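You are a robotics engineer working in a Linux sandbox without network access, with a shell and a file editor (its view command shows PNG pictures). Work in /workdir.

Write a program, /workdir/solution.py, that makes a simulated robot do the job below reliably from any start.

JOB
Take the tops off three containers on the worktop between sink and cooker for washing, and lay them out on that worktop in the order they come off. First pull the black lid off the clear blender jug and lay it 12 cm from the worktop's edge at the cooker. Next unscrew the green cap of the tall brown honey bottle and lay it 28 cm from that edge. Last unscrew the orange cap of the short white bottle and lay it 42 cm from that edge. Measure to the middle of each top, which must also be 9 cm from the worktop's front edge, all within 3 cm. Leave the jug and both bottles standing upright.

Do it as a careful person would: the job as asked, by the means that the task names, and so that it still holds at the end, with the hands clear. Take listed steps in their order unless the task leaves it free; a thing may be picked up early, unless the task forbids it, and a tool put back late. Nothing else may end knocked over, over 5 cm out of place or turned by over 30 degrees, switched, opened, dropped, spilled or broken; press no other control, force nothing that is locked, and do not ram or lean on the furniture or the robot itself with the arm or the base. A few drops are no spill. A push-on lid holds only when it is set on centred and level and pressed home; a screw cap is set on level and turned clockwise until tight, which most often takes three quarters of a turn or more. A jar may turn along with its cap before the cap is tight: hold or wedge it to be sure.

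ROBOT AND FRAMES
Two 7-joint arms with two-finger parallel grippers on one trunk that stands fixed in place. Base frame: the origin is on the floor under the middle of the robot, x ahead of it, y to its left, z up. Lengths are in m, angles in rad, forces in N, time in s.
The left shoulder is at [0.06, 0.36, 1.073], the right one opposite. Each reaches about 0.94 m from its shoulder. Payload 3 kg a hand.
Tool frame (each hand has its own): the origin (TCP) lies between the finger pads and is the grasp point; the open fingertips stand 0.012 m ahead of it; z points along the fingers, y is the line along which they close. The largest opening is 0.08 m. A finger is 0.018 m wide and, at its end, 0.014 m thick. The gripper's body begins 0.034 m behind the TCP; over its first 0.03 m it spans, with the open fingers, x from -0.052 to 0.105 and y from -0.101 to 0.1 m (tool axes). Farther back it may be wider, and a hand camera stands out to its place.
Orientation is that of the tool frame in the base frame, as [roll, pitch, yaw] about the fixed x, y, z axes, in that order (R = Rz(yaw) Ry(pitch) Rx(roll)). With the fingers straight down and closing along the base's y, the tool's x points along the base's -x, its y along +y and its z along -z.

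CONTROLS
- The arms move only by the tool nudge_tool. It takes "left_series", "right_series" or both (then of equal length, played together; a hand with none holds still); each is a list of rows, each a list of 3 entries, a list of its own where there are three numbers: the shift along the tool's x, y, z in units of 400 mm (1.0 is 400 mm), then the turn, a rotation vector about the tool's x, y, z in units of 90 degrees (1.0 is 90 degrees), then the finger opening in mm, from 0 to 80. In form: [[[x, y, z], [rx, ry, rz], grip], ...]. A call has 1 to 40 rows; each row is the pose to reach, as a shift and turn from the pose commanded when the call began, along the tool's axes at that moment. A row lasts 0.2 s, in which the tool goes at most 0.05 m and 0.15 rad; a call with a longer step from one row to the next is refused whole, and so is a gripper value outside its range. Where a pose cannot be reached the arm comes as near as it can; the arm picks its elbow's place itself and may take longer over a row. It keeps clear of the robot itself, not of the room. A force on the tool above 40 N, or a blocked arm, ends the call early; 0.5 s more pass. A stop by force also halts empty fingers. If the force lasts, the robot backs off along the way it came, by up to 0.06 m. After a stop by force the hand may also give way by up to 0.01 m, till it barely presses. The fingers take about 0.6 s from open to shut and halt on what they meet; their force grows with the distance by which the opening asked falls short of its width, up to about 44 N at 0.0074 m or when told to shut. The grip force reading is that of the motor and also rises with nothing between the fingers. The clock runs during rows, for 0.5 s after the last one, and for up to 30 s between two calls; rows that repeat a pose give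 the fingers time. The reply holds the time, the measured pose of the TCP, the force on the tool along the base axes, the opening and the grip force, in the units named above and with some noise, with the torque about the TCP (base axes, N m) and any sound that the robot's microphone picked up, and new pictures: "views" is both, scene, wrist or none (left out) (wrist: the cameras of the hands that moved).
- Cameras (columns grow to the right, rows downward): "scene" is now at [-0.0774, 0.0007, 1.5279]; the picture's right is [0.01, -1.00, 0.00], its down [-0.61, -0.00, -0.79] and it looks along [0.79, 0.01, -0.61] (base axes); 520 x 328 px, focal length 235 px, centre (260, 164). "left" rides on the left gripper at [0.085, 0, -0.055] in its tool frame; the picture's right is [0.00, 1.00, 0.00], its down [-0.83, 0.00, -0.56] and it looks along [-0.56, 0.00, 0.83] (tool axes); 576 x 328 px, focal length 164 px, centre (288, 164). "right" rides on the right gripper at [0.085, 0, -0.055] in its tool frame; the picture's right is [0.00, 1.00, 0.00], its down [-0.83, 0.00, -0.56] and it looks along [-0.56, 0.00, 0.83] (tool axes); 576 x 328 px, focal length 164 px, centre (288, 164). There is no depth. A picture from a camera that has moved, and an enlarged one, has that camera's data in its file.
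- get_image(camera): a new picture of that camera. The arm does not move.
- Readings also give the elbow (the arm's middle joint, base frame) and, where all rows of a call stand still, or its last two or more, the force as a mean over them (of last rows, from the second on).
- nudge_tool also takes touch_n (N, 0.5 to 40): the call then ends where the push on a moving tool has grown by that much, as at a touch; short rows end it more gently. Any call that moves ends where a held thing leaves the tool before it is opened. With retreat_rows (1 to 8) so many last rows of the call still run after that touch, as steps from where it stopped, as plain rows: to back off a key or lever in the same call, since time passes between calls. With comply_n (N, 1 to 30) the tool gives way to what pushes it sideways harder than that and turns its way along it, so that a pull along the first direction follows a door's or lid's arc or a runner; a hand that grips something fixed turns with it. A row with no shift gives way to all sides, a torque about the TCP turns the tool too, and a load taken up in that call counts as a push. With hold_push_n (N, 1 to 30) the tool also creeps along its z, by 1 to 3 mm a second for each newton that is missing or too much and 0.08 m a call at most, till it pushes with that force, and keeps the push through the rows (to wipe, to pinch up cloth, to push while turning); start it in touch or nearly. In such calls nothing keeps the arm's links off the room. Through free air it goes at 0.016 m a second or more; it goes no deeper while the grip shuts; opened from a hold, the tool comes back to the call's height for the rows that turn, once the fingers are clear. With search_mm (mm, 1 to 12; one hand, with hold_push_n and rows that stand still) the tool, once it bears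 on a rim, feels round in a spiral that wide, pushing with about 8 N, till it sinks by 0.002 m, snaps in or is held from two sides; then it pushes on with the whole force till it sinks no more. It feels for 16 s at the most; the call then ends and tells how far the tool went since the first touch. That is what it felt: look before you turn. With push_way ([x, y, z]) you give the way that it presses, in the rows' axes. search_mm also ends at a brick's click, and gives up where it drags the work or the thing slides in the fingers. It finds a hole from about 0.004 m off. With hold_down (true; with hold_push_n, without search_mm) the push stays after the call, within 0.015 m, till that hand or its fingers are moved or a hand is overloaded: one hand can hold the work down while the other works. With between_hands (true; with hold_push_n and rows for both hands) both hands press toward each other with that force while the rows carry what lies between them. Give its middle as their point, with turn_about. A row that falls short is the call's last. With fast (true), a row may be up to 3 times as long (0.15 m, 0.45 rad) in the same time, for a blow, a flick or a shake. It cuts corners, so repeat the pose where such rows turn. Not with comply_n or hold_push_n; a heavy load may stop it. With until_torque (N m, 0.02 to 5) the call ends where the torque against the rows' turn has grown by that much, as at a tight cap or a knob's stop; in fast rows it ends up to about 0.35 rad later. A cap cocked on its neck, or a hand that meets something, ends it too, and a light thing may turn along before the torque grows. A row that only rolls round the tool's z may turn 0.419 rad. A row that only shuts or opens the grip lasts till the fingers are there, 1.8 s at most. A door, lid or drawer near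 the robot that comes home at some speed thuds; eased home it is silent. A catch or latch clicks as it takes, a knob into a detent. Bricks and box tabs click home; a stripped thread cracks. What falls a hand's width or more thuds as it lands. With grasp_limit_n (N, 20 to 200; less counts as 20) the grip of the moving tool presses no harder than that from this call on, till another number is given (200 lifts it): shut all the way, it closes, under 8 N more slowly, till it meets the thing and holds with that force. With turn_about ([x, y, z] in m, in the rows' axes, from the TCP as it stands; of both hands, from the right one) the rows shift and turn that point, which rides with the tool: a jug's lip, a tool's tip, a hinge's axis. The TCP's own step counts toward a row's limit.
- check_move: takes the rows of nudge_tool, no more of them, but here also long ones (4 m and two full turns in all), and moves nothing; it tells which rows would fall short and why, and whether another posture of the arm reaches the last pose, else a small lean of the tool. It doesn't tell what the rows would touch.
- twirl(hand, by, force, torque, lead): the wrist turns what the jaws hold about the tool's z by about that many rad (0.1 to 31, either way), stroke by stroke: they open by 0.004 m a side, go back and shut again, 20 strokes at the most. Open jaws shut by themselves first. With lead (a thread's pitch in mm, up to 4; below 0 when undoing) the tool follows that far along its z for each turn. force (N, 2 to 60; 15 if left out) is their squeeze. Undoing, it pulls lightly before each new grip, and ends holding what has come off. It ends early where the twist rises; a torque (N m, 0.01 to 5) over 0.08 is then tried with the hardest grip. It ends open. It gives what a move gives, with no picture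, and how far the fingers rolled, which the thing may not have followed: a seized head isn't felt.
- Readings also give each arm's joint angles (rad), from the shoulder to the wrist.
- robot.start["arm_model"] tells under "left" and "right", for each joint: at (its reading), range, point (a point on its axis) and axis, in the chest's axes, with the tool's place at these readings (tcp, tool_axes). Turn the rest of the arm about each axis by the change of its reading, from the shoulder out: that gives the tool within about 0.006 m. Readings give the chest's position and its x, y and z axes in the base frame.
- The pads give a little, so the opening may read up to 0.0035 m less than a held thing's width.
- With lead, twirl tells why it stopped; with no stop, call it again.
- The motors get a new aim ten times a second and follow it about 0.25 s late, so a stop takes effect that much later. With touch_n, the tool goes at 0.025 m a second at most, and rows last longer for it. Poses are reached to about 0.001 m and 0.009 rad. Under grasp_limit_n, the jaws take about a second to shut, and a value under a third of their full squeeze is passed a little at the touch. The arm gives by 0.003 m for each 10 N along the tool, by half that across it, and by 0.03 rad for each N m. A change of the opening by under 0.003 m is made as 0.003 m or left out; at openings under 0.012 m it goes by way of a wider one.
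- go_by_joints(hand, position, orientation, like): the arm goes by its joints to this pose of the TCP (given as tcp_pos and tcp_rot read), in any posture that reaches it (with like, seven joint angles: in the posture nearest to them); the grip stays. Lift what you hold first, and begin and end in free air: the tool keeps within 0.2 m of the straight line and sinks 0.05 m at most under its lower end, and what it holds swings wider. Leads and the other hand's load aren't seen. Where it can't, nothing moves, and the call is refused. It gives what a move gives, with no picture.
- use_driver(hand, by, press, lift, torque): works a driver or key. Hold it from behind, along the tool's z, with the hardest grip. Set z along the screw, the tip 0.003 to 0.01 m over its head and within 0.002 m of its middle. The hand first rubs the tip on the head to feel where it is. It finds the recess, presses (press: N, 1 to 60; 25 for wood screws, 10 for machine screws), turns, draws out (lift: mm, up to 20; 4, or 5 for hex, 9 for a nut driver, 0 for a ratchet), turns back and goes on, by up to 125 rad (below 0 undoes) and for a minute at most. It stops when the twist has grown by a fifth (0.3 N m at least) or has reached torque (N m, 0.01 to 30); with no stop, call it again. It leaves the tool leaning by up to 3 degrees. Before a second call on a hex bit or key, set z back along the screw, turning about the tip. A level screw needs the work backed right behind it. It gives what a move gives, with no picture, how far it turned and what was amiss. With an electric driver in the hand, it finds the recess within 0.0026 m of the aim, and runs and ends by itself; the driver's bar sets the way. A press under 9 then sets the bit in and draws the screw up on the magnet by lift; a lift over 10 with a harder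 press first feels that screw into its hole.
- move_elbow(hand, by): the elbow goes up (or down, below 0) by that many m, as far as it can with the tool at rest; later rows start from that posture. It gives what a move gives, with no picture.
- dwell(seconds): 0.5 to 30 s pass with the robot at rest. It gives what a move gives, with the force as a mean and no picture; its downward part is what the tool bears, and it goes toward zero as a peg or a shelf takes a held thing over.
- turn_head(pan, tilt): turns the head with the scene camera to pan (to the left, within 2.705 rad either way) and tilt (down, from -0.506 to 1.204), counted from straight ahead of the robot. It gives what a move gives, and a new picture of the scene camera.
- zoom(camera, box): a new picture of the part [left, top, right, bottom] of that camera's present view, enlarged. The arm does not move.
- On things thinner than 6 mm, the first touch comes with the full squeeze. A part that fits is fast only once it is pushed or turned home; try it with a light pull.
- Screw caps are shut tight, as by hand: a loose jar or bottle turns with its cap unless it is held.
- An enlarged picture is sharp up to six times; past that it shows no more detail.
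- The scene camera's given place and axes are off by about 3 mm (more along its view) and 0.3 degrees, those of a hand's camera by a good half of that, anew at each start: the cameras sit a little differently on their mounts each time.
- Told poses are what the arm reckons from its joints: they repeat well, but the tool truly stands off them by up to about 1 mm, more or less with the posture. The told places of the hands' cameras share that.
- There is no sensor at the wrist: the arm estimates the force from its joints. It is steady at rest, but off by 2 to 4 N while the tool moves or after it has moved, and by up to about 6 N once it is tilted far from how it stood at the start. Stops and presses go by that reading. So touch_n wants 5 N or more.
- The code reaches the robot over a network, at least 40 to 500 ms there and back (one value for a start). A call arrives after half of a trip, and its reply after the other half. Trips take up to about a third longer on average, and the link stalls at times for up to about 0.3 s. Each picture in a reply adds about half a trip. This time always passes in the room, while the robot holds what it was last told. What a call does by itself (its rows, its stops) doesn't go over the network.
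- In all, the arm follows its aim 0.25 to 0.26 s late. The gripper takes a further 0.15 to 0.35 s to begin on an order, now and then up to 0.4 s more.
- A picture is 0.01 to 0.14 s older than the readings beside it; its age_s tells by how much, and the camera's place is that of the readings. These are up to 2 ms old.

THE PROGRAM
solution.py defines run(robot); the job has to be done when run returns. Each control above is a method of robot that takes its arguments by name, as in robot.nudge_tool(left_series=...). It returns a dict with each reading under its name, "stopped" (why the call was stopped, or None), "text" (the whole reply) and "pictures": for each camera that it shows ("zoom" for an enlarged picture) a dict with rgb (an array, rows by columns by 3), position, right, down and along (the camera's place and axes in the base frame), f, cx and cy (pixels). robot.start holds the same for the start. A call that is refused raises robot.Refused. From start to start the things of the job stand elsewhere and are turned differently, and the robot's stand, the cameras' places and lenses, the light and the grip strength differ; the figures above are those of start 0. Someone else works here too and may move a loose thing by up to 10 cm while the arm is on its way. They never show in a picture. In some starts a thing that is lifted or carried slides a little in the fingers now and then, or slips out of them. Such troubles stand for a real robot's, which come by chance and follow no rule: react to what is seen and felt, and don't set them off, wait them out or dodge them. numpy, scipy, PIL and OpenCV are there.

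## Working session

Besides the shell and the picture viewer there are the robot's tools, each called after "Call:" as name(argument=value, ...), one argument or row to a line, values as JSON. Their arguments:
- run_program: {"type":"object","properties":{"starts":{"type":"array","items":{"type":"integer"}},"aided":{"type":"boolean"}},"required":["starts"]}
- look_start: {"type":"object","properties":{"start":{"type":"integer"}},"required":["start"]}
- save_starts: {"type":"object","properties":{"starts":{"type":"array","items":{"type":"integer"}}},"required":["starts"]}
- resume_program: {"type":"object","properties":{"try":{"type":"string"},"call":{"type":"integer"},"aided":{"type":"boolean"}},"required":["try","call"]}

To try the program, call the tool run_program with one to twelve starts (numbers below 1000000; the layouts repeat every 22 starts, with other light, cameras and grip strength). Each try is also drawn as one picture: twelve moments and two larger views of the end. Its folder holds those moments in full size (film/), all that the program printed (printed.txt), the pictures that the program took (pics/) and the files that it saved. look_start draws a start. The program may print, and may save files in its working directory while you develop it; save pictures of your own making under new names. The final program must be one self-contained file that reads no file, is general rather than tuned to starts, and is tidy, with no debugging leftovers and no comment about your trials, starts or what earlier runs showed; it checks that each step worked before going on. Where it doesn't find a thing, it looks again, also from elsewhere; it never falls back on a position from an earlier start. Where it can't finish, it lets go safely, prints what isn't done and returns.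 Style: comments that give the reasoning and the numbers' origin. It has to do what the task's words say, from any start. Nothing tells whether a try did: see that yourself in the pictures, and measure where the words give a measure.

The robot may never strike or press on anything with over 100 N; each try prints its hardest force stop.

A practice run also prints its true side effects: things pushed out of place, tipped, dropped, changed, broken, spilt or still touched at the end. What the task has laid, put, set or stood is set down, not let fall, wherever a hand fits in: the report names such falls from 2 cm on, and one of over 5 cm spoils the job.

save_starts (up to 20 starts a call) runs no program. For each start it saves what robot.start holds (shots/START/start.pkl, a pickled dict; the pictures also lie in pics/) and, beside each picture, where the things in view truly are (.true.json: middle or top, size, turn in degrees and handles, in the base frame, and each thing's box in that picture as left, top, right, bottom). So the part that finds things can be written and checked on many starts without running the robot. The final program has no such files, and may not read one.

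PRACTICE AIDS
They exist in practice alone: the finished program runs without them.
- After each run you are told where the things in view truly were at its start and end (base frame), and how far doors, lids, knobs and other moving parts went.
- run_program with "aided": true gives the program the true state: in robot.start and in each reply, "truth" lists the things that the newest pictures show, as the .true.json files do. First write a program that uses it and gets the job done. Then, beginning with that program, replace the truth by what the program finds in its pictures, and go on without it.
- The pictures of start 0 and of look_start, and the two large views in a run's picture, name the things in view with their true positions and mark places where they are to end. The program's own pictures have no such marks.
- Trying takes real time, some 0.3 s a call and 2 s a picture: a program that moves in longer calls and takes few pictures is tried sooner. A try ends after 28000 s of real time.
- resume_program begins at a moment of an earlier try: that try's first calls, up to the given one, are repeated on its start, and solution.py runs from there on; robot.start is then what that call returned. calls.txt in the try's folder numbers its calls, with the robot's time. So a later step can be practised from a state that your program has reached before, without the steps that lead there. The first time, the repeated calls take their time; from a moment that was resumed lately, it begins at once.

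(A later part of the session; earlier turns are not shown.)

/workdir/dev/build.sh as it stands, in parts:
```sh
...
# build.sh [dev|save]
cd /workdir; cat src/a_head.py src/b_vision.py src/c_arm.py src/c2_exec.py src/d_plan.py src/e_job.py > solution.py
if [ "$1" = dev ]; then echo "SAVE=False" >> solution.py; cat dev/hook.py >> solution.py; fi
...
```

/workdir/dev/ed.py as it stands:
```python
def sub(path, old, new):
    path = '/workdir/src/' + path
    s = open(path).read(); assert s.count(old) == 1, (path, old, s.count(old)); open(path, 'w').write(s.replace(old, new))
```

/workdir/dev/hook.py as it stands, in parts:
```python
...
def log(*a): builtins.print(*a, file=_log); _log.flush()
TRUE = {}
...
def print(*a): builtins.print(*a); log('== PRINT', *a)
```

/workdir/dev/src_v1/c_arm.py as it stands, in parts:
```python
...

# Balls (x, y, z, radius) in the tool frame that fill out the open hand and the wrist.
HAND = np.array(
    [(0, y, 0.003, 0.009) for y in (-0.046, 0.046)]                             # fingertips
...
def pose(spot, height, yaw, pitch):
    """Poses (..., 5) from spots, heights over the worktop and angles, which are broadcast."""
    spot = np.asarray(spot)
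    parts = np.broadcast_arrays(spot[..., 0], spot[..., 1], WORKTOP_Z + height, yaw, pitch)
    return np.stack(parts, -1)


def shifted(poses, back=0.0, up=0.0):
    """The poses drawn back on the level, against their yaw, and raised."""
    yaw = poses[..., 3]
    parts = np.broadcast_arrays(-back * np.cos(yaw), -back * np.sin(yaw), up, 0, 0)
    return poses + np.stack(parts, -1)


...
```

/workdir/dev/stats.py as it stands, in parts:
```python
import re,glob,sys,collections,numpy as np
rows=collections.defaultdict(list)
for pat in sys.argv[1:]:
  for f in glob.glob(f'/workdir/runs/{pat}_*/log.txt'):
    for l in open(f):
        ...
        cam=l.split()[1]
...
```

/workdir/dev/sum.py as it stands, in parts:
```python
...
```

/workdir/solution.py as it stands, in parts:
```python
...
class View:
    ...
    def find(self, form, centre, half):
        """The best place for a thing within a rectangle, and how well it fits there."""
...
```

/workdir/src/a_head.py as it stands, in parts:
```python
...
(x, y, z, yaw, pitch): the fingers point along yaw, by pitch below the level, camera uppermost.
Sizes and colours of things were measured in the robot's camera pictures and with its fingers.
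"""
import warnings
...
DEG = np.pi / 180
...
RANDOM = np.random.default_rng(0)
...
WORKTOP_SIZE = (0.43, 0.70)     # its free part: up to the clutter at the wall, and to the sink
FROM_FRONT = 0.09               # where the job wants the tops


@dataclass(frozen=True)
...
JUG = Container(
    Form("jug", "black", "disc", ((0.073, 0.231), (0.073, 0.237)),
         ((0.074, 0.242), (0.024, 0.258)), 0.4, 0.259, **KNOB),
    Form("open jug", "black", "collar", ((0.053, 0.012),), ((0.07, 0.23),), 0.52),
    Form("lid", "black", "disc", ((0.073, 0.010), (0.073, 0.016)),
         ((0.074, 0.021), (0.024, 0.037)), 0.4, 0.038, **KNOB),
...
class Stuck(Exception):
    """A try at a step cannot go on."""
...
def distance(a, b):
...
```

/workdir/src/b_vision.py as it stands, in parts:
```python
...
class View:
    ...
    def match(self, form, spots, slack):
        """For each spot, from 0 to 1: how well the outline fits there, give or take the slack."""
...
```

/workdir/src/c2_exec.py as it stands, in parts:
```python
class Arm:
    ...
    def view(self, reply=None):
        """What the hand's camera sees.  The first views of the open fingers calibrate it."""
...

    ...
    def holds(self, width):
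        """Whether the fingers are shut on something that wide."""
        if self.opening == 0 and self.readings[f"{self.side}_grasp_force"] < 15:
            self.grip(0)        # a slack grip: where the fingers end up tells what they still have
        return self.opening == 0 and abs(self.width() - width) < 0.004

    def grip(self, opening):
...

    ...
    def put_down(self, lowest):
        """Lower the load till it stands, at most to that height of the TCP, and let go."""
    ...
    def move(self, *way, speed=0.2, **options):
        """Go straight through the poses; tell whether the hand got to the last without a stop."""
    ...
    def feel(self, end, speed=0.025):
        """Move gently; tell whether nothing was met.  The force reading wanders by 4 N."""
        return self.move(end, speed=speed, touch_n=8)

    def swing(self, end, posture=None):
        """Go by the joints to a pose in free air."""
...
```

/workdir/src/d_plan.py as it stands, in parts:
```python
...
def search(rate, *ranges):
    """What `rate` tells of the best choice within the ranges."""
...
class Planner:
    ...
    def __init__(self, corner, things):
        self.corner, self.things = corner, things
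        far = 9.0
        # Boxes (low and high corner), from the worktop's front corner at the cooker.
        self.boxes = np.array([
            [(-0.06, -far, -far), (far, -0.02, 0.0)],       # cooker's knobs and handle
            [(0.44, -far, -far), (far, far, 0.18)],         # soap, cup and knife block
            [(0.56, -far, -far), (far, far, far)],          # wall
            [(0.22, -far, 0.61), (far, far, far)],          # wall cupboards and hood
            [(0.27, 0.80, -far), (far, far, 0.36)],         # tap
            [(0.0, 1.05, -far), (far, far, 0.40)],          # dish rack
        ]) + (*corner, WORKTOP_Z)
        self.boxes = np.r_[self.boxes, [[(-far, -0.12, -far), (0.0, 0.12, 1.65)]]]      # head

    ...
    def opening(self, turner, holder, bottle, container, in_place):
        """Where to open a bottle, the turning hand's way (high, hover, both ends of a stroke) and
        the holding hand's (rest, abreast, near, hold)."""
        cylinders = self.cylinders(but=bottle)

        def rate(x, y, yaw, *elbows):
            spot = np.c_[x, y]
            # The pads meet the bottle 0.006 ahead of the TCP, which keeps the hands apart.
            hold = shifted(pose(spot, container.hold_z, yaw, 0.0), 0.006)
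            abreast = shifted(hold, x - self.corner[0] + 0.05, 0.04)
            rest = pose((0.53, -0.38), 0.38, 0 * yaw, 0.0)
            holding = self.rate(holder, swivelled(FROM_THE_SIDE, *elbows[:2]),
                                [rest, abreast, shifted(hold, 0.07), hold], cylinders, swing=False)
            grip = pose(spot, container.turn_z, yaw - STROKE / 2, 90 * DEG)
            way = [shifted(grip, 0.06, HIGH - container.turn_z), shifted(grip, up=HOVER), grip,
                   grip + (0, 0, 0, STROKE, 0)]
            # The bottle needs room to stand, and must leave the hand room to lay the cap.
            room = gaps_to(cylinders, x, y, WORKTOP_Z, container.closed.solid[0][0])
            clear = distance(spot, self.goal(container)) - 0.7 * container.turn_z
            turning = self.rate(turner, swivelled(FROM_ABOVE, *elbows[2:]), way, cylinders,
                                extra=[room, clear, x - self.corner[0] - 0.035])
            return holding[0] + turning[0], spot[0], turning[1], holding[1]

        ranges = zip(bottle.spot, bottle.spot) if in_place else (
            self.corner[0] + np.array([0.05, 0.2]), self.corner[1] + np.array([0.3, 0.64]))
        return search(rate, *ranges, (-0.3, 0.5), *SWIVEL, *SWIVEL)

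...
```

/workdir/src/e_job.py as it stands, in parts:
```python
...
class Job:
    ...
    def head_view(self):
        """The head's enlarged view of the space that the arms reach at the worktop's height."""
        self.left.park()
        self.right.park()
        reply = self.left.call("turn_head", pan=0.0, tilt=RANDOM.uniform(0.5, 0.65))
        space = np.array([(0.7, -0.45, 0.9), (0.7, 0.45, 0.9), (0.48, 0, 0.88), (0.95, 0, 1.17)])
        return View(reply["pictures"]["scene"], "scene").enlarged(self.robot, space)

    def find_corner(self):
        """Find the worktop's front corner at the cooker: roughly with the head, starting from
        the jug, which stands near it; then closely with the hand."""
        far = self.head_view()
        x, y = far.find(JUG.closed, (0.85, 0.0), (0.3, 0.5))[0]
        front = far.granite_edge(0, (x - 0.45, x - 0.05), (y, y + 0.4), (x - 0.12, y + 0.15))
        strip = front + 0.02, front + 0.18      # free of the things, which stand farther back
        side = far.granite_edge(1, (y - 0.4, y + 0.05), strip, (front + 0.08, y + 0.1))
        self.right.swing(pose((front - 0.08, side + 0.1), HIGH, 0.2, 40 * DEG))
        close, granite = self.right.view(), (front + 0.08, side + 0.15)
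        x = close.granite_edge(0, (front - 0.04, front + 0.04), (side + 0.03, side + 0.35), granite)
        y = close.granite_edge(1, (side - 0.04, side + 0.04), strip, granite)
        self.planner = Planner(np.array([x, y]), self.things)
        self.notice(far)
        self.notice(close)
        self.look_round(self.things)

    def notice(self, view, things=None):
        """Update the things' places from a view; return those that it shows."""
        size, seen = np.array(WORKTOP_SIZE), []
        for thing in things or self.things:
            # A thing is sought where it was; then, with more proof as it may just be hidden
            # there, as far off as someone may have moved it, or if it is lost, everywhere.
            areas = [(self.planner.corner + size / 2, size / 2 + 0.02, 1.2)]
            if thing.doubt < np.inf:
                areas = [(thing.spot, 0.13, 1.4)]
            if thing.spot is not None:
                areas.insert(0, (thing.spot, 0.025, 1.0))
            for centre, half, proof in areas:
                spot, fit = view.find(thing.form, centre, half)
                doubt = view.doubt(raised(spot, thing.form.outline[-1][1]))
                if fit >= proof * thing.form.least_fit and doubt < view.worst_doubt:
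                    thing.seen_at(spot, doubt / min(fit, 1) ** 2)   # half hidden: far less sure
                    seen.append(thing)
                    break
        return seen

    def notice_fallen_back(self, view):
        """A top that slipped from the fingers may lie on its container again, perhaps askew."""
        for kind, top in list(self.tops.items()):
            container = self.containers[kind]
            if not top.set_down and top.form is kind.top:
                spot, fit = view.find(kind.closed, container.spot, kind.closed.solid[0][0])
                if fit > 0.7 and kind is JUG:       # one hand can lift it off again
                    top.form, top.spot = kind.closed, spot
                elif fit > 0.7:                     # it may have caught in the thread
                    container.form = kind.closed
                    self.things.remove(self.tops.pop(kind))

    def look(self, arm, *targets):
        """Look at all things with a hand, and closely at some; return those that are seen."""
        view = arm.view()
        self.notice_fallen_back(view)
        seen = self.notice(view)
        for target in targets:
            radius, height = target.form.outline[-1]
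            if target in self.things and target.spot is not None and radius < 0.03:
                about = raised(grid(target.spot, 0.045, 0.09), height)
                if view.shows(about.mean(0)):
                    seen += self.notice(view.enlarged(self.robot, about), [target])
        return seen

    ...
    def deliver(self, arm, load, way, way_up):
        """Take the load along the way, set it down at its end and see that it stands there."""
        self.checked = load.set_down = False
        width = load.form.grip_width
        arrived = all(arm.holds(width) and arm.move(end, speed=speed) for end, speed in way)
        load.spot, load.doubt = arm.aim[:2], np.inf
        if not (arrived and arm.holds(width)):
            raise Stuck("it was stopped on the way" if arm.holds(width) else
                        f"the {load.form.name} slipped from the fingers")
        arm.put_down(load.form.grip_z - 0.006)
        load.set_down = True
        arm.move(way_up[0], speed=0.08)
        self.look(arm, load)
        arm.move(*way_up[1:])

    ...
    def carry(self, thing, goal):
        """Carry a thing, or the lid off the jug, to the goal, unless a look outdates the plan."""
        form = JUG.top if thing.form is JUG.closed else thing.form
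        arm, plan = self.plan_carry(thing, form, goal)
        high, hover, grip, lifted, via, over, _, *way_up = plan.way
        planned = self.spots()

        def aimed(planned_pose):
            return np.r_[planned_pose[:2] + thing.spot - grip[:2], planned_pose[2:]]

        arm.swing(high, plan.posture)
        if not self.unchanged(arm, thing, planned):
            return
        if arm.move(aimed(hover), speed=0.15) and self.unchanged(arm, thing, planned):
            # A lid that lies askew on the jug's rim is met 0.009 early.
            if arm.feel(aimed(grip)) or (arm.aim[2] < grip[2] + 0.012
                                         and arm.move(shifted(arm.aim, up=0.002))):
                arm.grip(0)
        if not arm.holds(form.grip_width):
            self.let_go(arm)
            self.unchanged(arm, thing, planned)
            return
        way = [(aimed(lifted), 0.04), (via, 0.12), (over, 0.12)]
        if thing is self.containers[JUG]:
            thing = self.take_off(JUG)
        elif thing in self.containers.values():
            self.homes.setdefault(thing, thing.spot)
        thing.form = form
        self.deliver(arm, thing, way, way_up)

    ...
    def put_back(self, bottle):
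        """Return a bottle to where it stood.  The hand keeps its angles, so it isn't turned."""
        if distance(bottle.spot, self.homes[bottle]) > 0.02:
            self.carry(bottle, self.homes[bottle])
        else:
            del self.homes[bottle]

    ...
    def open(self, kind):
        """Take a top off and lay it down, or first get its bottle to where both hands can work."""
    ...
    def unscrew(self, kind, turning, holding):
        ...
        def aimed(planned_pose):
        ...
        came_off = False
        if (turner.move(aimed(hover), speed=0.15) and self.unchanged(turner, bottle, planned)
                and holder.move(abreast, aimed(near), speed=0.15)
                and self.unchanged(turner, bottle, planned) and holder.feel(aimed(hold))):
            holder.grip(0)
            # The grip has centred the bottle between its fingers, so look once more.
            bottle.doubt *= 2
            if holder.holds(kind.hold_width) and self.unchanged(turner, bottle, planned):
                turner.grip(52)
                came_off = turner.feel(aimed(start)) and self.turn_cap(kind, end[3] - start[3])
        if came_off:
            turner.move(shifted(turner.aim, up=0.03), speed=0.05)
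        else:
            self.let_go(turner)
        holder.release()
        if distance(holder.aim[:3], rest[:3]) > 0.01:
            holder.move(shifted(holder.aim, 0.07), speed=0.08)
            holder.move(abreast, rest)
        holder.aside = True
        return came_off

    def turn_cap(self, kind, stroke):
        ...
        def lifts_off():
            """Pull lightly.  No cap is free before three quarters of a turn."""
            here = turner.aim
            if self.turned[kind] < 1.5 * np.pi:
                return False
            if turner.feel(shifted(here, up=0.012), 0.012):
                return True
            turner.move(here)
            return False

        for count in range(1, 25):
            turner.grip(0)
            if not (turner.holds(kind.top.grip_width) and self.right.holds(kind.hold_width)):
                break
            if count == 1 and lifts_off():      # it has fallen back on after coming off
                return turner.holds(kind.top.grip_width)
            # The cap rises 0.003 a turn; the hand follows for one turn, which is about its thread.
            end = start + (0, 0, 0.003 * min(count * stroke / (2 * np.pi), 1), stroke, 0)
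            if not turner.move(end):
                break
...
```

```bash
cd /workdir; python dev/sum.py 022 | sed -e 's/; PRINT The three tops are laid out.//' -e 's/unscrew/U/g' -e 's/carry/c/g' | cut -c1-700; python dev/stats.py 022; grep -h "TRUE" runs/022_*/log.txt | awk '$NF>3' | head
```

```text
##### 022_start300
corner 0.5717 -0.2878 2 2 ; c jug C18 O21/-39 O13/27 ; c honey C40 O17/26 ; U honey L27 ; c open honey C40 O-17/15 O15/29 ; c white C18 O15/30 ; U white L27 ; c open white C19 ; check_all 
##### 022_start301
corner 0.5203 -0.3388 0 1 ; c jug C17 O-5875/-832 O40/28 ; c honey C40 O40/30 ; U honey L27 ; c open honey C40 O40/15 ; U white L27 ; check_all 
##### 022_start302
corner 0.5214 -0.3385 1 1 ; c jug C17 O-4761/-143 O26/26 ; c honey C40 O40/29 ; U honey L27 ; c open honey C40 O-6014/-3 O40/15 ; c white C31 O40/15 ; U white L27 ; c open white C27 ; check_all 
##### 022_start303
corner 0.5239 -0.3368 4 3 <white bottle 11,17> ; c jug C17 O-6828/-1767 O25/26 ; c honey C31 O40/30 ; U honey L27 ; c open honey C29 O-34/-78 O40/15 ; c white C40 O40/15 ; U white L27 ; c open white C40 { 403.2 l in row 4 (left hand): the held thing left the tool; the commanded pose is now the measured one} ; PRINT A try to put the white back failed: the open white slipped from the fingers. ; let_go left R26 ; let_go right ; search_for open white ; c open white C40 ; check_all 
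##### 022_start304
corner 0.5202 -0.2880 0 2 ; c jug C17 O11/27 O25/26 ; c honey C40 O40/28 ; U honey L27 ; c open honey C40 O-7175/-5627 O40/15 ; c white C31 O40/15 ; U white L27 ; c open white C28 ; check_all 
##### 022_start305
corner 0.5742 -0.3357 4 4 <honey bottle 5,9> <white bottle 5,15> ; c jug C17 O-3598/0 O23/26 ; c honey C40 O40/31 ; U honey L27 ; c open honey C40 O27/-1115 O40/15 ; c white C40 O40/15 ; U white L19 ; c open white C40 ; check_all 
##### 022_start306
corner 0.5731 -0.3338 3 6 <white bottle 9,16> ; c jug C17 O-8032/-10807 O23/26 ; c honey C40 O40/30 ; U honey L27 ; c open honey C40 O-6905/-610 O40/15 ; c white C40 O40/15 ; U white L27 ; c open white C40 ; check_all 
##### 022_start307
corner 0.5732 -0.2871 3 3 ; c jug C18 O23/25 ; U honey L27 O-6837/15 O15/29 ; c white C18 O15/30 ; U white L26 ; c open white C19 ; check_all 
##### 022_start308
corner 0.6224 -0.2884 2 2 ; c jug C18 O15/-410 O23/26 ; c honey C40 O40/27 ; U honey L27 ; c open honey C40 O-2557/-1137 O15/30 ; c white C20 O15/30 ; U white L26 ; c open white C19 ; check_all 
##### 022_start309
corner 0.5731 -0.3875 3 2 ; c jug C17 O-6643/-807 O22/27 ; c honey C40 O35/29 ; U honey L27 ; c open honey C40 O17/15 ; U white L24 ; check_all 
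##### 022_start310
corner 0.5208 -0.2854 1 5 ; c jug C17 O-795/31 O40/28 ; c honey C40 O40/28 ; U honey L27 ; c open honey C37 O-7140/-4149 O40/15 ; c white C40 O40/15 ; U white L27 ; c open white C40 ; check_all 
##### 022_start311
corner 0.5221 -0.3367 2 3 ; c jug C17 O26/26 ; U honey L27 O-6731/15 O31/15 ; c white C40 O31/15 ; U white L27 ; c open white C40 ; check_all 
('green cap', False) 157 fit pct 5/25/50 [0.61 0.96 0.99] | upd 78 err 50/95/max [1. 2. 3.] doubt 50/95/max [4. 7. 9.]
('honey bottle', False) 203 fit pct 5/25/50 [0.76 0.94 0.99] | upd 184 err 50/95/max [ 1.  3. 10.] doubt 50/95/max [ 4. 12. 37.]
('honey bottle', True) 12 fit pct 5/25/50 [0.85 0.87 0.91] | upd 12 err 50/95/max [ 9. 14. 14.] doubt 50/95/max [37. 43. 44.]
('jug', False) 46 fit pct 5/25/50 [0.41 0.46 0.72] | upd 41 err 50/95/max [1. 4. 6.] doubt 50/95/max [ 5. 53. 59.]
('jug', True) 12 fit pct 5/25/50 [0.62 0.71 0.73] | upd 12 err 50/95/max [ 9. 20. 24.] doubt 50/95/max [61. 82. 86.]
('lid', False) 82 fit pct 5/25/50 [0.42 0.49 0.62] | upd 22 err 50/95/max [2. 4. 5.] doubt 50/95/max [ 8. 13. 15.]
('open honey bottle', False) 108 fit pct 5/25/50 [0.64 1.01 1.46] | upd 63 err 50/95/max [1. 2. 2.] doubt 50/95/max [3. 4. 4.]
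('open jug', False) 86 fit pct 5/25/50 [0.54 0.61 0.71] | upd 1 err 50/95/max [1. 1. 1.] doubt 50/95/max [6. 6. 6.]
('open white bottle', False) 65 fit pct 5/25/50 [0.32 0.65 0.87] | upd 46 err 50/95/max [1. 1. 2.] doubt 50/95/max [ 4. 19. 37.]
('open white bottle', True) 1 fit pct 5/25/50 [0.42 0.42 0.42] | upd 1 err 50/95/max [3. 3. 3.] doubt 50/95/max [116. 116. 116.]
('orange cap', False) 71 fit pct 5/25/50 [0.9  0.97 0.99] | upd 62 err 50/95/max [1. 2. 2.] doubt 50/95/max [4. 5. 5.]
('white bottle', False) 285 fit pct 5/25/50 [0.81 0.96 0.99] | upd 255 err 50/95/max [ 1.  3. 20.] doubt 50/95/max [ 4.  9. 14.]
('white bottle', True) 12 fit pct 5/25/50 [0.91 0.93 0.96] | upd 12 err 50/95/max [10. 16. 20.] doubt 50/95/max [30. 33. 34.]
      TRUE sweetener bottle cap [0.661, 0.131, 0.936] 89.0 4
      TRUE sweetener bottle cap [0.662, 0.132, 0.909] 89.0 4
      TRUE sweetener bottle cap [0.665, 0.084, 0.936] -51.0 6
      TRUE sweetener bottle cap [0.665, 0.083, 0.91] -51.0 6
```

```bash
cd /workdir && python - <<'EOF'
import glob,re,collections,numpy as np
names=collections.Counter(); n=0
for f in sorted(glob.glob('runs/0[12]*/log.txt')):
    seen={}; n+=1
    for l in open(f):
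        m=re.match(r'\s+TRUE (.*?) \[(.*?)\]',l)
        if m:
            k=m.group(1); p=np.array(eval(m.group(2)))
            if k not in seen: names[k]+=1
            elif not re.search('honey|sweet|blender lid',k): print(f,k,seen[k],p)
            seen[k]=p
print(n,names)
EOF
```

```text
runs/011_start0/log.txt teaspoon [ 0.746 -0.176  0.716] [ 0.746 -0.14   0.716]
runs/011_start0/log.txt teaspoon [ 0.746 -0.14   0.716] [ 0.746 -0.212  0.716]
runs/011_start0/log.txt teaspoon [ 0.746 -0.212  0.716] [ 0.746 -0.104  0.716]
runs/011_start0/log.txt teaspoon [ 0.746 -0.104  0.716] [ 0.746 -0.176  0.716]
runs/011_start0/log.txt teaspoon [ 0.746 -0.176  0.716] [ 0.746 -0.14   0.716]
runs/011_start0/log.txt teaspoon [ 0.746 -0.14   0.716] [ 0.746 -0.212  0.716]
runs/011_start0/log.txt teaspoon [ 0.746 -0.212  0.716] [ 0.746 -0.104  0.716]
runs/011_start0/log.txt teaspoon [ 0.746 -0.104  0.716] [ 0.746 -0.176  0.716]
runs/011_start0/log.txt teaspoon [ 0.746 -0.176  0.716] [ 0.746 -0.14   0.716]
runs/011_start0/log.txt teaspoon [ 0.746 -0.14   0.716] [ 0.746 -0.212  0.716]
runs/011_start0/log.txt teaspoon [ 0.746 -0.212  0.716] [ 0.746 -0.104  0.716]
runs/011_start0/log.txt teaspoon [ 0.746 -0.104  0.716] [ 0.746 -0.176  0.716]
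runs/011_start0/log.txt teaspoon [ 0.746 -0.176  0.716] [ 0.746 -0.14   0.716]
runs/011_start0/log.txt teaspoon [ 0.746 -0.14   0.716] [ 0.746 -0.212  0.716]
runs/011_start0/log.txt teaspoon [ 0.746 -0.212  0.716] [ 0.746 -0.104  0.716]
runs/011_start0/log.txt teaspoon [ 0.746 -0.104  0.716] [ 0.746 -0.176  0.716]
runs/011_start0/log.txt teaspoon [ 0.746 -0.176  0.716] [ 0.746 -0.14   0.716]
runs/011_start0/log.txt teaspoon [ 0.746 -0.14   0.716] [ 0.746 -0.212  0.716]
runs/011_start0/log.txt teaspoon [ 0.746 -0.212  0.716] [ 0.746 -0.104  0.716]
runs/011_start0/log.txt teaspoon [ 0.746 -0.104  0.716] [ 0.746 -0.176  0.716]
runs/011_start0/log.txt teaspoon [ 0.746 -0.176  0.716] [ 0.746 -0.14   0.716]
runs/011_start0/log.txt teaspoon [ 0.746 -0.14   0.716] [ 0.746 -0.212  0.716]
runs/011_start0/log.txt teaspoon [ 0.746 -0.212  0.716] [ 0.746 -0.104  0.716]
runs/011_start1/log.txt teaspoon [ 0.696 -0.276  0.716] [ 0.696 -0.24   0.716]
runs/011_start1/log.txt teaspoon [ 0.696 -0.24   0.716] [ 0.696 -0.312  0.716]
runs/011_start1/log.txt teaspoon [ 0.696 -0.312  0.716] [ 0.696 -0.276  0.716]
runs/011_start1/log.txt teaspoon [ 0.696 -0.276  0.716] [ 0.696 -0.24   0.716]
runs/011_start1/log.txt teaspoon [ 0.696 -0.24   0.716] [ 0.696 -0.312  0.716]
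runs/011_start1/log.txt fork [0.717 0.034 0.714] [0.717 0.081 0.714]
runs/011_start1/log.txt teaspoon [ 0.696 -0.312  0.716] [ 0.696 -0.276  0.716]
runs/011_start1/log.txt teaspoon [ 0.696 -0.276  0.716] [ 0.696 -0.24   0.716]
runs/011_start1/log.txt teaspoon [ 0.696 -0.24   0.716] [ 0.696 -0.312  0.716]
runs/011_start1/log.txt fork [0.717 0.081 0.714] [0.717 0.034 0.714]
runs/011_start1/log.txt fork [0.717 0.034 0.714] [0.717 0.081 0.714]
runs/011_start1/log.txt teaspoon [ 0.696 -0.312  0.716] [ 0.696 -0.276  0.716]
runs/011_start1/log.txt teaspoon [ 0.696 -0.276  0.716] [ 0.696 -0.24   0.716]
runs/011_start1/log.txt teaspoon [ 0.696 -0.24   0.716] [ 0.696 -0.312  0.716]
runs/011_start1/log.txt fork [0.717 0.081 0.714] [0.717 0.034 0.714]
runs/011_start1/log.txt teaspoon [ 0.696 -0.312  0.716] [ 0.696 -0.276  0.716]
runs/011_start1/log.txt teaspoon [ 0.696 -0.276  0.716] [ 0.696 -0.24   0.716]
runs/011_start1/log.txt teaspoon [ 0.696 -0.24   0.716] [ 0.696 -0.312  0.716]
runs/011_start2/log.txt fork [0.667 0.134 0.714] [0.667 0.181 0.714]
runs/011_start2/log.txt fork [0.667 0.181 0.714] [0.667 0.134 0.714]
runs/011_start2/log.txt fork [0.667 0.134 0.714] [0.667 0.181 0.714]
runs/011_start2/log.txt fork [0.667 0.181 0.714] [0.667 0.134 0.714]
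runs/011_start2/log.txt fork [0.667 0.134 0.714] [0.667 0.181 0.714]
runs/011_start2/log.txt fork [0.667 0.181 0.714] [0.667 0.134 0.714]
runs/011_start3/log.txt fork [0.667 0.084 0.714] [0.667 0.131 0.714]
runs/011_start3/log.txt fork [0.667 0.131 0.714] [0.667 0.084 0.714]
runs/011_start3/log.txt fork [0.667 0.084 0.714] [0.667 0.131 0.714]
runs/011_start3/log.txt fork [0.667 0.131 0.714] [0.667 0.084 0.714]
runs/011_start3/log.txt fork [0.667 0.084 0.714] [0.667 0.131 0.714]
runs/011_start3/log.txt fork [0.667 0.131 0.714] [0.667 0.084 0.714]
runs/011_start3/log.txt fork [0.667 0.084 0.714] [0.667 0.131 0.714]
runs/011_start3/log.txt fork [0.667 0.131 0.714] [0.667 0.084 0.714]
runs/011_start5/log.txt teaspoon [ 0.746 -0.276  0.716] [ 0.746 -0.24   0.716]
runs/011_start5/log.txt teaspoon [ 0.746 -0.24   0.716] [ 0.746 -0.312  0.716]
runs/011_start5/log.txt teaspoon [ 0.746 -0.312  0.716] [ 0.746 -0.204  0.716]
runs/011_start5/log.txt teaspoon [ 0.746 -0.204  0.716] [ 0.746 -0.276  0.716]
runs/011_start5/log.txt teaspoon [ 0.746 -0.276  0.716] [ 0.746 -0.24   0.716]
runs/011_start5/log.txt teaspoon [ 0.746 -0.24   0.716] [ 0.746 -0.312  0.716]
runs/011_start5/log.txt teaspoon [ 0.746 -0.312  0.716] [ 0.746 -0.204  0.716]
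runs/011_start5/log.txt teaspoon [ 0.746 -0.204  0.716] [ 0.746 -0.276  0.716]
runs/011_start5/log.txt teaspoon [ 0.746 -0.276  0.716] [ 0.746 -0.24   0.716]
runs/011_start5/log.txt teaspoon [ 0.746 -0.24   0.716] [ 0.746 -0.312  0.716]
runs/011_start5/log.txt teaspoon [ 0.746 -0.312  0.716] [ 0.746 -0.204  0.716]
runs/011_start5/log.txt teaspoon [ 0.746 -0.204  0.716] [ 0.746 -0.276  0.716]
runs/011_start5/log.txt teaspoon [ 0.746 -0.276  0.716] [ 0.746 -0.24   0.716]
runs/011_start5/log.txt teaspoon [ 0.746 -0.24   0.716] [ 0.746 -0.312  0.716]
runs/011_start5/log.txt teaspoon [ 0.746 -0.312  0.716] [ 0.746 -0.204  0.716]
runs/011_start5/log.txt teaspoon [ 0.746 -0.204  0.716] [ 0.746 -0.276  0.716]
runs/011_start5/log.txt teaspoon [ 0.746 -0.276  0.716] [ 0.746 -0.24   0.716]
runs/011_start5/log.txt teaspoon [ 0.746 -0.24   0.716] [ 0.746 -0.312  0.716]
runs/011_start5/log.txt teaspoon [ 0.746 -0.312  0.716] [ 0.746 -0.204  0.716]
runs/011_start6/log.txt teaspoon [ 0.696 -0.176  0.716] [ 0.696 -0.14   0.716]
runs/011_start6/log.txt teaspoon [ 0.696 -0.14   0.716] [ 0.696 -0.212  0.716]
runs/011_start6/log.txt teaspoon [ 0.696 -0.212  0.716] [ 0.696 -0.104  0.716]
runs/011_start6/log.txt teaspoon [ 0.696 -0.104  0.716] [ 0.696 -0.176  0.716]
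runs/011_start6/log.txt teaspoon [ 0.696 -0.176  0.716] [ 0.696 -0.14   0.716]
runs/011_start6/log.txt teaspoon [ 0.696 -0.14   0.716] [ 0.696 -0.212  0.716]
runs/011_start6/log.txt teaspoon [ 0.696 -0.212  0.716] [ 0.696 -0.104  0.716]
runs/011_start6/log.txt teaspoon [ 0.696 -0.104  0.716] [ 0.696 -0.176  0.716]
runs/011_start6/log.txt teaspoon [ 0.696 -0.176  0.716] [ 0.696 -0.14   0.716]
runs/011_start6/log.txt teaspoon [ 0.696 -0.14   0.716] [ 0.696 -0.212  0.716]
runs/011_start6/log.txt teaspoon [ 0.696 -0.212  0.716] [ 0.696 -0.104  0.716]
runs/011_start6/log.txt teaspoon [ 0.696 -0.104  0.716] [ 0.696 -0.176  0.716]
runs/011_start6/log.txt teaspoon [ 0.696 -0.176  0.716] [ 0.696 -0.14   0.716]
runs/011_start6/log.txt teaspoon [ 0.696 -0.14   0.716] [ 0.696 -0.212  0.716]
runs/011_start6/log.txt teaspoon [ 0.696 -0.212  0.716] [ 0.696 -0.104  0.716]
runs/011_start6/log.txt teaspoon [ 0.696 -0.104  0.716] [ 0.696 -0.176  0.716]
runs/011_start6/log.txt teaspoon [ 0.696 -0.176  0.716] [ 0.696 -0.14   0.716]
runs/011_start6/log.txt teaspoon [ 0.696 -0.14   0.716] [ 0.696 -0.212  0.716]
runs/011_start6/log.txt teaspoon [ 0.696 -0.212  0.716] [ 0.696 -0.104  0.716]
runs/012_start10/log.txt teaspoon [ 0.696 -0.226  0.716] [ 0.696 -0.19   0.716]
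runs/012_start10/log.txt fork [0.717 0.084 0.714] [0.717 0.131 0.714]
runs/012_start10/log.txt teaspoon [ 0.696 -0.19   0.716] [ 0.696 -0.226  0.716]
runs/012_start10/log.txt teaspoon [ 0.696 -0.226  0.716] [ 0.696 -0.19   0.716]
runs/012_start10/log.txt fork [0.717 0.131 0.714] [0.717 0.084 0.714]
runs/012_start10/log.txt fork [0.717 0.084 0.714] [0.717 0.131 0.714]
runs/012_start10/log.txt teaspoon [ 0.696 -0.19   0.716] [ 0.696 -0.226  0.716]
runs/012_start10/log.txt teaspoon [ 0.696 -0.226  0.716] [ 0.696 -0.19   0.716]
runs/012_start10/log.txt fork [0.717 0.131 0.714] [0.717 0.084 0.714]
runs/012_start10/log.txt fork [0.717 0.084 0.714] [0.717 0.131 0.714]
runs/012_start10/log.txt teaspoon [ 0.696 -0.19   0.716] [ 0.696 -0.226  0.716]
runs/012_start10/log.txt teaspoon [ 0.696 -0.226  0.716] [ 0.696 -0.19   0.716]
runs/012_start10/log.txt fork [0.717 0.131 0.714] [0.717 0.084 0.714]
runs/012_start10/log.txt teaspoon [ 0.696 -0.19   0.716] [ 0.696 -0.226  0.716]
runs/012_start10/log.txt teaspoon [ 0.696 -0.226  0.716] [ 0.696 -0.19   0.716]
runs/012_start11/log.txt teaspoon [ 0.746 -0.226  0.716] [ 0.746 -0.19   0.716]
runs/012_start11/log.txt teaspoon [ 0.746 -0.19   0.716] [ 0.746 -0.262  0.716]
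runs/012_start11/log.txt teaspoon [ 0.746 -0.262  0.716] [ 0.746 -0.154  0.716]
runs/012_start11/log.txt teaspoon [ 0.746 -0.154  0.716] [ 0.746 -0.226  0.716]
runs/012_start11/log.txt teaspoon [ 0.746 -0.226  0.716] [ 0.746 -0.19   0.716]
runs/012_start11/log.txt teaspoon [ 0.746 -0.19   0.716] [ 0.746 -0.262  0.716]
runs/012_start11/log.txt teaspoon [ 0.746 -0.262  0.716] [ 0.746 -0.154  0.716]
runs/012_start11/log.txt teaspoon [ 0.746 -0.154  0.716] [ 0.746 -0.226  0.716]
runs/012_start11/log.txt teaspoon [ 0.746 -0.226  0.716] [ 0.746 -0.19   0.716]
runs/012_start11/log.txt teaspoon [ 0.746 -0.19   0.716] [ 0.746 -0.262  0.716]
runs/012_start11/log.txt teaspoon [ 0.746 -0.262  0.716] [ 0.746 -0.154  0.716]
runs/012_start11/log.txt teaspoon [ 0.746 -0.154  0.716] [ 0.746 -0.226  0.716]
runs/012_start11/log.txt teaspoon [ 0.746 -0.226  0.716] [ 0.746 -0.19   0.716]
runs/012_start11/log.txt teaspoon [ 0.746 -0.19   0.716] [ 0.746 -0.262  0.716]
runs/012_start11/log.txt teaspoon [ 0.746 -0.262  0.716] [ 0.746 -0.154  0.716]
runs/012_start11/log.txt teaspoon [ 0.746 -0.154  0.716] [ 0.746 -0.226  0.716]
runs/012_start11/log.txt teaspoon [ 0.746 -0.226  0.716] [ 0.746 -0.19   0.716]
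runs/012_start11/log.txt teaspoon [ 0.746 -0.19   0.716] [ 0.746 -0.262  0.716]
runs/012_start11/log.txt teaspoon [ 0.746 -0.262  0.716] [ 0.746 -0.154  0.716]
runs/012_start12/log.txt teaspoon [ 0.696 -0.226  0.716] [ 0.696 -0.19   0.716]
runs/012_start12/log.txt fork [0.717 0.084 0.714] [0.717 0.131 0.714]
runs/012_start12/log.txt teaspoon [ 0.696 -0.19   0.716] [ 0.696 -0.226  0.716]
runs/012_start12/log.txt teaspoon [ 0.696 -0.226  0.716] [ 0.696 -0.19   0.716]
runs/012_start12/log.txt fork [0.717 0.131 0.714] [0.717 0.084 0.714]
runs/012_start12/log.txt fork [0.717 0.084 0.714] [0.717 0.131 0.714]
runs/012_start12/log.txt teaspoon [ 0.696 -0.19   0.716] [ 0.696 -0.226  0.716]
runs/012_start12/log.txt teaspoon [ 0.696 -0.226  0.716] [ 0.696 -0.19   0.716]
runs/012_start12/log.txt fork [0.717 0.131 0.714] [0.717 0.084 0.714]
runs/012_start12/log.txt fork [0.717 0.084 0.714] [0.717 0.131 0.714]
runs/012_start12/log.txt teaspoon [ 0.696 -0.19   0.716] [ 0.696 -0.226  0.716]
runs/012_start12/log.txt teaspoon [ 0.696 -0.226  0.716] [ 0.696 -0.19   0.716]
runs/012_start12/log.txt fork [0.717 0.131 0.714] [0.717 0.084 0.714]
runs/012_start12/log.txt teaspoon [ 0.696 -0.19   0.716] [ 0.696 -0.226  0.716]
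runs/012_start12/log.txt teaspoon [ 0.696 -0.226  0.716] [ 0.696 -0.19   0.716]
runs/012_start13/log.txt teaspoon [ 0.696 -0.19   0.716] [ 0.696 -0.154  0.716]
runs/012_start13/log.txt fork [0.717 0.084 0.714] [0.717 0.131 0.714]
runs/012_start13/log.txt teaspoon [ 0.696 -0.154  0.716] [ 0.696 -0.19   0.716]
runs/012_start13/log.txt teaspoon [ 0.696 -0.19   0.716] [ 0.696 -0.154  0.716]
runs/012_start13/log.txt fork [0.717 0.131 0.714] [0.717 0.084 0.714]
runs/012_start13/log.txt fork [0.717 0.084 0.714] [0.717 0.131 0.714]
runs/012_start13/log.txt teaspoon [ 0.696 -0.154  0.716] [ 0.696 -0.19   0.716]
runs/012_start13/log.txt teaspoon [ 0.696 -0.19   0.716] [ 0.696 -0.154  0.716]
runs/012_start13/log.txt fork [0.717 0.131 0.714] [0.717 0.084 0.714]
runs/012_start13/log.txt fork [0.717 0.084 0.714] [0.717 0.131 0.714]
runs/012_start13/log.txt teaspoon [ 0.696 -0.154  0.716] [ 0.696 -0.19   0.716]
runs/012_start13/log.txt teaspoon [ 0.696 -0.19   0.716] [ 0.696 -0.154  0.716]
runs/012_start13/log.txt fork [0.717 0.131 0.714] [0.717 0.084 0.714]
runs/012_start13/log.txt fork [0.717 0.084 0.714] [0.717 0.131 0.714]
runs/012_start13/log.txt teaspoon [ 0.696 -0.154  0.716] [ 0.696 -0.19   0.716]
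runs/012_start13/log.txt teaspoon [ 0.696 -0.19   0.716] [ 0.696 -0.154  0.716]
runs/012_start13/log.txt fork [0.717 0.131 0.714] [0.717 0.084 0.714]
runs/012_start13/log.txt teaspoon [ 0.696 -0.154  0.716] [ 0.696 -0.19   0.716]
runs/012_start13/log.txt teaspoon [ 0.696 -0.19   0.716] [ 0.696 -0.154  0.716]
runs/012_start14/log.txt fork [0.717 0.134 0.714] [0.717 0.181 0.714]
runs/012_start14/log.txt fork [0.717 0.181 0.714] [0.717 0.134 0.714]
runs/012_start14/log.txt fork [0.717 0.134 0.714] [0.717 0.181 0.714]
runs/012_start14/log.txt fork [0.717 0.181 0.714] [0.717 0.134 0.714]
runs/012_start14/log.txt fork [0.717 0.134 0.714] [0.717 0.181 0.714]
runs/012_start14/log.txt fork [0.717 0.181 0.714] [0.717 0.134 0.714]
runs/012_start14/log.txt fork [0.717 0.134 0.714] [0.717 0.181 0.714]
runs/012_start14/log.txt fork [0.717 0.181 0.714] [0.717 0.134 0.714]
runs/012_start7/log.txt teaspoon [ 0.746 -0.226  0.716] [ 0.746 -0.19   0.716]
runs/012_start7/log.txt teaspoon [ 0.746 -0.19   0.716] [ 0.746 -0.262  0.716]
runs/012_start7/log.txt teaspoon [ 0.746 -0.262  0.716] [ 0.746 -0.154  0.716]
runs/012_start7/log.txt teaspoon [ 0.746 -0.154  0.716] [ 0.746 -0.226  0.716]
runs/012_start7/log.txt teaspoon [ 0.746 -0.226  0.716] [ 0.746 -0.19   0.716]
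runs/012_start7/log.txt teaspoon [ 0.746 -0.19   0.716] [ 0.746 -0.262  0.716]
runs/012_start7/log.txt teaspoon [ 0.746 -0.262  0.716] [ 0.746 -0.154  0.716]
runs/012_start7/log.txt teaspoon [ 0.746 -0.154  0.716] [ 0.746 -0.226  0.716]
runs/012_start7/log.txt teaspoon [ 0.746 -0.226  0.716] [ 0.746 -0.19   0.716]
runs/012_start7/log.txt teaspoon [ 0.746 -0.19   0.716] [ 0.746 -0.262  0.716]
runs/012_start7/log.txt teaspoon [ 0.746 -0.262  0.716] [ 0.746 -0.154  0.716]
runs/012_start7/log.txt teaspoon [ 0.746 -0.154  0.716] [ 0.746 -0.226  0.716]
runs/012_start7/log.txt teaspoon [ 0.746 -0.226  0.716] [ 0.746 -0.19   0.716]
runs/012_start7/log.txt teaspoon [ 0.746 -0.19   0.716] [ 0.746 -0.262  0.716]
runs/012_start7/log.txt teaspoon [ 0.746 -0.262  0.716] [ 0.746 -0.154  0.716]
runs/012_start7/log.txt teaspoon [ 0.746 -0.154  0.716] [ 0.746 -0.226  0.716]
runs/012_start7/log.txt teaspoon [ 0.746 -0.226  0.716] [ 0.746 -0.19   0.716]
runs/012_start7/log.txt teaspoon [ 0.746 -0.19   0.716] [ 0.746 -0.262  0.716]
runs/012_start7/log.txt teaspoon [ 0.746 -0.262  0.716] [ 0.746 -0.154  0.716]
runs/012_start8/log.txt teaspoon [ 0.696 -0.276  0.716] [ 0.696 -0.312  0.716]
runs/012_start8/log.txt fork [0.717 0.034 0.714] [0.717 0.081 0.714]
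runs/012_start8/log.txt teaspoon [ 0.696 -0.312  0.716] [ 0.696 -0.276  0.716]
runs/012_start8/log.txt teaspoon [ 0.696 -0.276  0.716] [ 0.696 -0.312  0.716]
runs/012_start8/log.txt fork [0.717 0.081 0.714] [0.717 0.034 0.714]
runs/012_start8/log.txt fork [0.717 0.034 0.714] [0.717 0.081 0.714]
runs/012_start8/log.txt teaspoon [ 0.696 -0.312  0.716] [ 0.696 -0.276  0.716]
runs/012_start8/log.txt teaspoon [ 0.696 -0.276  0.716] [ 0.696 -0.312  0.716]
runs/012_start8/log.txt fork [0.717 0.081 0.714] [0.717 0.034 0.714]
runs/012_start8/log.txt fork [0.717 0.034 0.714] [0.717 0.081 0.714]
runs/012_start8/log.txt teaspoon [ 0.696 -0.312  0.716] [ 0.696 -0.276  0.716]
runs/012_start8/log.txt teaspoon [ 0.696 -0.276  0.716] [ 0.696 -0.312  0.716]
runs/012_start8/log.txt fork [0.717 0.081 0.714] [0.717 0.034 0.714]
runs/012_start8/log.txt teaspoon [ 0.696 -0.312  0.716] [ 0.696 -0.276  0.716]
runs/012_start8/log.txt teaspoon [ 0.696 -0.276  0.716] [ 0.696 -0.312  0.716]
runs/012_start9/log.txt fork [0.667 0.084 0.714] [0.667 0.131 0.714]
runs/012_start9/log.txt fork [0.667 0.131 0.714] [0.667 0.084 0.714]
runs/012_start9/log.txt fork [0.667 0.084 0.714] [0.667 0.131 0.714]
runs/012_start9/log.txt fork [0.667 0.131 0.714] [0.667 0.084 0.714]
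runs/012_start9/log.txt fork [0.667 0.084 0.714] [0.667 0.131 0.714]
runs/012_start9/log.txt fork [0.667 0.131 0.714] [0.667 0.084 0.714]
59 Counter({'blender lid': 59, 'honey bottle': 59, 'honey bottle cap': 59, 'sweetener bottle': 59, 'sweetener bottle cap': 59, 'blender jug': 59, 'travel cup lid': 58, 'wooden block': 58, 'travel cup': 58, 'soap dispenser': 57, 'fork': 14, 'teaspoon': 10})
```

```bash
cd /workdir/dev && cp -r ../src src_v2 && python - <<'EOF'
from ed import sub
# ---- head
sub('a_head.py', '''Sizes and colours of things were measured in the robot's camera pictures and with its fingers.
''', '''The sizes and colours of the things and the kitchen are measured; their places are seen anew.
''')
sub('a_head.py', '''FROM_FRONT = 0.09               # where the job wants the tops
''', '''FROM_FRONT = 0.09               # where the job wants the tops
CAP_CLEAR = 52                  # finger opening in mm that leaves 8 on each side of a cap
''')
# ---- arm
sub('c_arm.py', '''# Balls (x, y, z, radius) in the tool frame that fill out the open hand and the wrist.
''', '''# Balls (x, y, z, radius) in the tool frame that fill out the open hand and the wrist, after the
# gripper's given measures and its outline in the head's pictures.
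''')
sub('c2_exec.py', '''        """Whether the fingers are shut on something that wide."""
        if self.opening == 0 and self.readings[f"{self.side}_grasp_force"] < 15:
            self.grip(0)        # a slack grip: where the fingers end up tells what they still have
''', '''        """Whether the fingers are shut on something that wide; the pads give by up to 0.0035."""
        # A firm grip reads about 44 N.  If it is slack, shutting it tells what is still in it.
        if self.opening == 0 and self.readings[f"{self.side}_grasp_force"] < 15:
            self.grip(0)
''')
sub('c2_exec.py', '''        """Move gently; tell whether nothing was met.  The force reading wanders by 4 N."""
''', '''        """Move gently; tell whether nothing was met.  8 N is twice the force reading's wander."""
''')
# ---- plan
sub('d_plan.py', '''        # Boxes (low and high corner), from the worktop's front corner at the cooker.
''', '''        # Boxes (low and high corner) round the rest of the kitchen, measured from the worktop's
        # front corner at the cooker.
''')
sub('d_plan.py', '''        ranges = zip(bottle.spot, bottle.spot) if in_place else (
''', '''        # Both hands reach the worktop's front strip, from the lid's place to the sink.
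        ranges = zip(bottle.spot, bottle.spot) if in_place else (
''')
# ---- job
sub('e_job.py', '''        far = self.head_view()
        x, y = far.find(JUG.closed, (0.85, 0.0), (0.3, 0.5))[0]
''', '''        far, in_reach = self.head_view(), ((0.85, 0.0), (0.3, 0.5))
        (x, y), fit = far.find(JUG.closed, *in_reach)
        if fit < JUG.closed.least_fit:
            self.right.swing(pose((0.45, RANDOM.uniform(-0.3, -0.1)), 0.43, 0.2, 35 * DEG))
            far = self.right.view()
            (x, y), fit = far.find(JUG.closed, *in_reach)
        if fit < JUG.closed.least_fit:
            raise Stuck("the jug does not show")
''')
sub('e_job.py', '''        """The head's enlarged view of the space that the arms reach at the worktop's height."""
''', '''        """The head's enlarged view of the space that the arms reach at the worktop's height.
        The tilt varies, so that a second look is not the same as the first."""
''')
sub('e_job.py', '''            # A thing is sought where it was; then, with more proof as it may just be hidden
            # there, as far off as someone may have moved it, or if it is lost, everywhere.
''', '''            # A thing is sought where it was; then, with more proof as it may just be hidden
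            # there, a little beyond the 0.1 that someone may move it, or if lost, everywhere.
''')
sub('e_job.py', '''        """A top that slipped from the fingers may lie on its container again, perhaps askew."""
''', '''        """A top that slipped from the fingers may lie on its container again, perhaps askew.
        Seen from above it could as well lie behind it, so this takes a very good fit."""
''')
sub('e_job.py', '''            if target in self.things and target.spot is not None and radius < 0.03:
''', '''            # A cap is only some 20 pixels wide in the whole picture; the lid needs no enlarging.
            if target in self.things and target.spot is not None and radius < 0.03:
''')
sub('e_job.py', '''        arm.put_down(load.form.grip_z - 0.006)
''', '''        arm.put_down(load.form.grip_z - 0.006)      # the arm gives by 0.003 before it feels a touch
''')
sub('e_job.py', '''        way = [(aimed(lifted), 0.04), (via, 0.12), (over, 0.12)]
''', '''        # At 0.12 m/s, a third of what would topple it, a bottle that slips out stays upright.
        way = [(aimed(lifted), 0.04), (via, 0.12), (over, 0.12)]
''')
sub('e_job.py', '''        if distance(bottle.spot, self.homes[bottle]) > 0.02:
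''', '''        if distance(bottle.spot, self.homes[bottle]) > 0.02:        # well within the 0.05 allowed
''')
sub('e_job.py', "                turner.grip(52)\n                came_off", "                turner.grip(CAP_CLEAR)\n                came_off")
sub('e_job.py', "            turner.grip(52)\n            turner.move(end - ", "            turner.grip(CAP_CLEAR)\n            turner.move(end - ")
sub('e_job.py', '''        if came_off:
            turner.move(shifted(turner.aim, up=0.03), speed=0.05)
''', '''        if came_off:        # lift the cap and the fingers clear of the neck before letting that go
            turner.move(shifted(turner.aim, up=0.03), speed=0.05)
''')
sub('e_job.py', '''        for count in range(1, 25):
''', '''        for count in range(1, 25):      # three times as many strokes as the thread should take
''')
sub('e_job.py', '''            """Pull lightly.  No cap is free before three quarters of a turn."""
''', '''            """Pull lightly, by four times the thread's length; but not before three quarters
            of a turn, the least that a cap takes."""
''')
EOF
cd ..; cat src/*.py | awk 'length>100 {print length": "$0}'; dev/build.sh dev; cat >> solution.py <<'EOF'
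# dev: blind the head's first view, to exercise the second viewpoint
_hv = Job.head_view; _first = [True]
def hv(self):
    v = _hv(self)
    if _first[0]: _first[0] = False; v.rgb = np.ones_like(v.rgb)
    return v
Job.head_view = hv
_w = Job.open
def stop(self, kind): log('== found', *[(t.form.name, t.spot, t.doubt) for t in self.things]); raise SystemExit
Job.to_do_all = Job.to_do
Job.to_do = lambda self: (s for s in self.to_do_all() if s[0].startswith('find'))
EOF
```

```text
1223 solution.py
```

Call:
run_program(
  starts=[320,321,322],
  aided=true,
)

```text
start 320: the program ran to its end; ended at 29 s after 17 calls; force stops 0; side effects: none; picture: runs/023_start320/film.png
truly, at the start (base frame, m): blender lid middle [0.85, -0.148, 1.14], turned -105.0 degrees; sink worktop top [0.78, 0.02, 0.9], turned -90.0 degrees; honey bottle middle [0.914, 0.008, 1.006], turned -120.0 degrees; honey bottle cap middle [0.914, 0.008, 1.108], turned -120.0 degrees; sweetener bottle middle [0.702, 0.256, 0.958], turned -38.0 degrees; sweetener bottle cap middle [0.702, 0.256, 1.011], turned -38.0 degrees
truly, at the end (base frame, m): blender lid middle [0.85, -0.148, 1.14], turned -105.0 degrees; sink worktop top [0.78, 0.02, 0.9], turned -90.0 degrees; honey bottle middle [0.914, 0.008, 1.006], turned -120.0 degrees; honey bottle cap middle [0.914, 0.008, 1.108], turned -120.0 degrees; sweetener bottle middle [0.702, 0.256, 0.958], turned -38.0 degrees; sweetener bottle cap middle [0.702, 0.256, 1.011], turned -38.0 degrees
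The three tops are laid out.

start 321: the program ran to its end; ended at 47 s after 20 calls; force stops 0; side effects: none; picture: runs/023_start321/film.png
truly, at the start (base frame, m): blender lid middle [0.874, -0.19, 1.14], turned -105.0 degrees; sink worktop top [0.78, 0.02, 0.9], turned -90.0 degrees; honey bottle middle [0.935, 0.178, 1.006], turned 125.0 degrees; honey bottle cap middle [0.935, 0.178, 1.108], turned 126.0 degrees; sweetener bottle middle [0.735, 0.212, 0.958], turned -120.0 degrees; sweetener bottle cap middle [0.735, 0.212, 1.011], turned -120.0 degrees
truly, at the end (base frame, m): blender lid middle [0.874, -0.19, 1.14], turned -105.0 degrees; sink worktop top [0.78, 0.02, 0.9], turned -90.0 degrees; honey bottle middle [0.935, 0.178, 1.006], turned 125.0 degrees; honey bottle cap middle [0.935, 0.178, 1.108], turned 126.0 degrees; sweetener bottle middle [0.735, 0.212, 0.958], turned -120.0 degrees; sweetener bottle cap middle [0.735, 0.212, 1.011], turned -120.0 degrees
The three tops are laid out.

start 322: the program ran to its end; ended at 31 s after 17 calls; force stops 0; side effects: none; picture: runs/023_start322/film.png
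truly, at the start (base frame, m): blender lid middle [0.85, -0.113, 1.14], turned -105.0 degrees; sink worktop top [0.78, 0.07, 0.9], turned -90.0 degrees; honey bottle middle [0.751, 0.27, 1.006], turned 95.0 degrees; honey bottle cap middle [0.751, 0.27, 1.108], turned 95.0 degrees; sweetener bottle middle [0.644, 0.223, 0.958], turned 77.0 degrees; sweetener bottle cap middle [0.644, 0.223, 1.011], turned 77.0 degrees
truly, at the end (base frame, m): blender lid middle [0.85, -0.113, 1.14], turned -105.0 degrees; sink worktop top [0.78, 0.07, 0.9], turned -90.0 degrees; honey bottle middle [0.751, 0.27, 1.006], turned 95.0 degrees; honey bottle cap middle [0.751, 0.27, 1.108], turned 95.0 degrees; sweetener bottle middle [0.644, 0.223, 0.958], turned 77.0 degrees; sweetener bottle cap middle [0.644, 0.223, 1.011], turned 77.0 degrees
The three tops are laid out.
```

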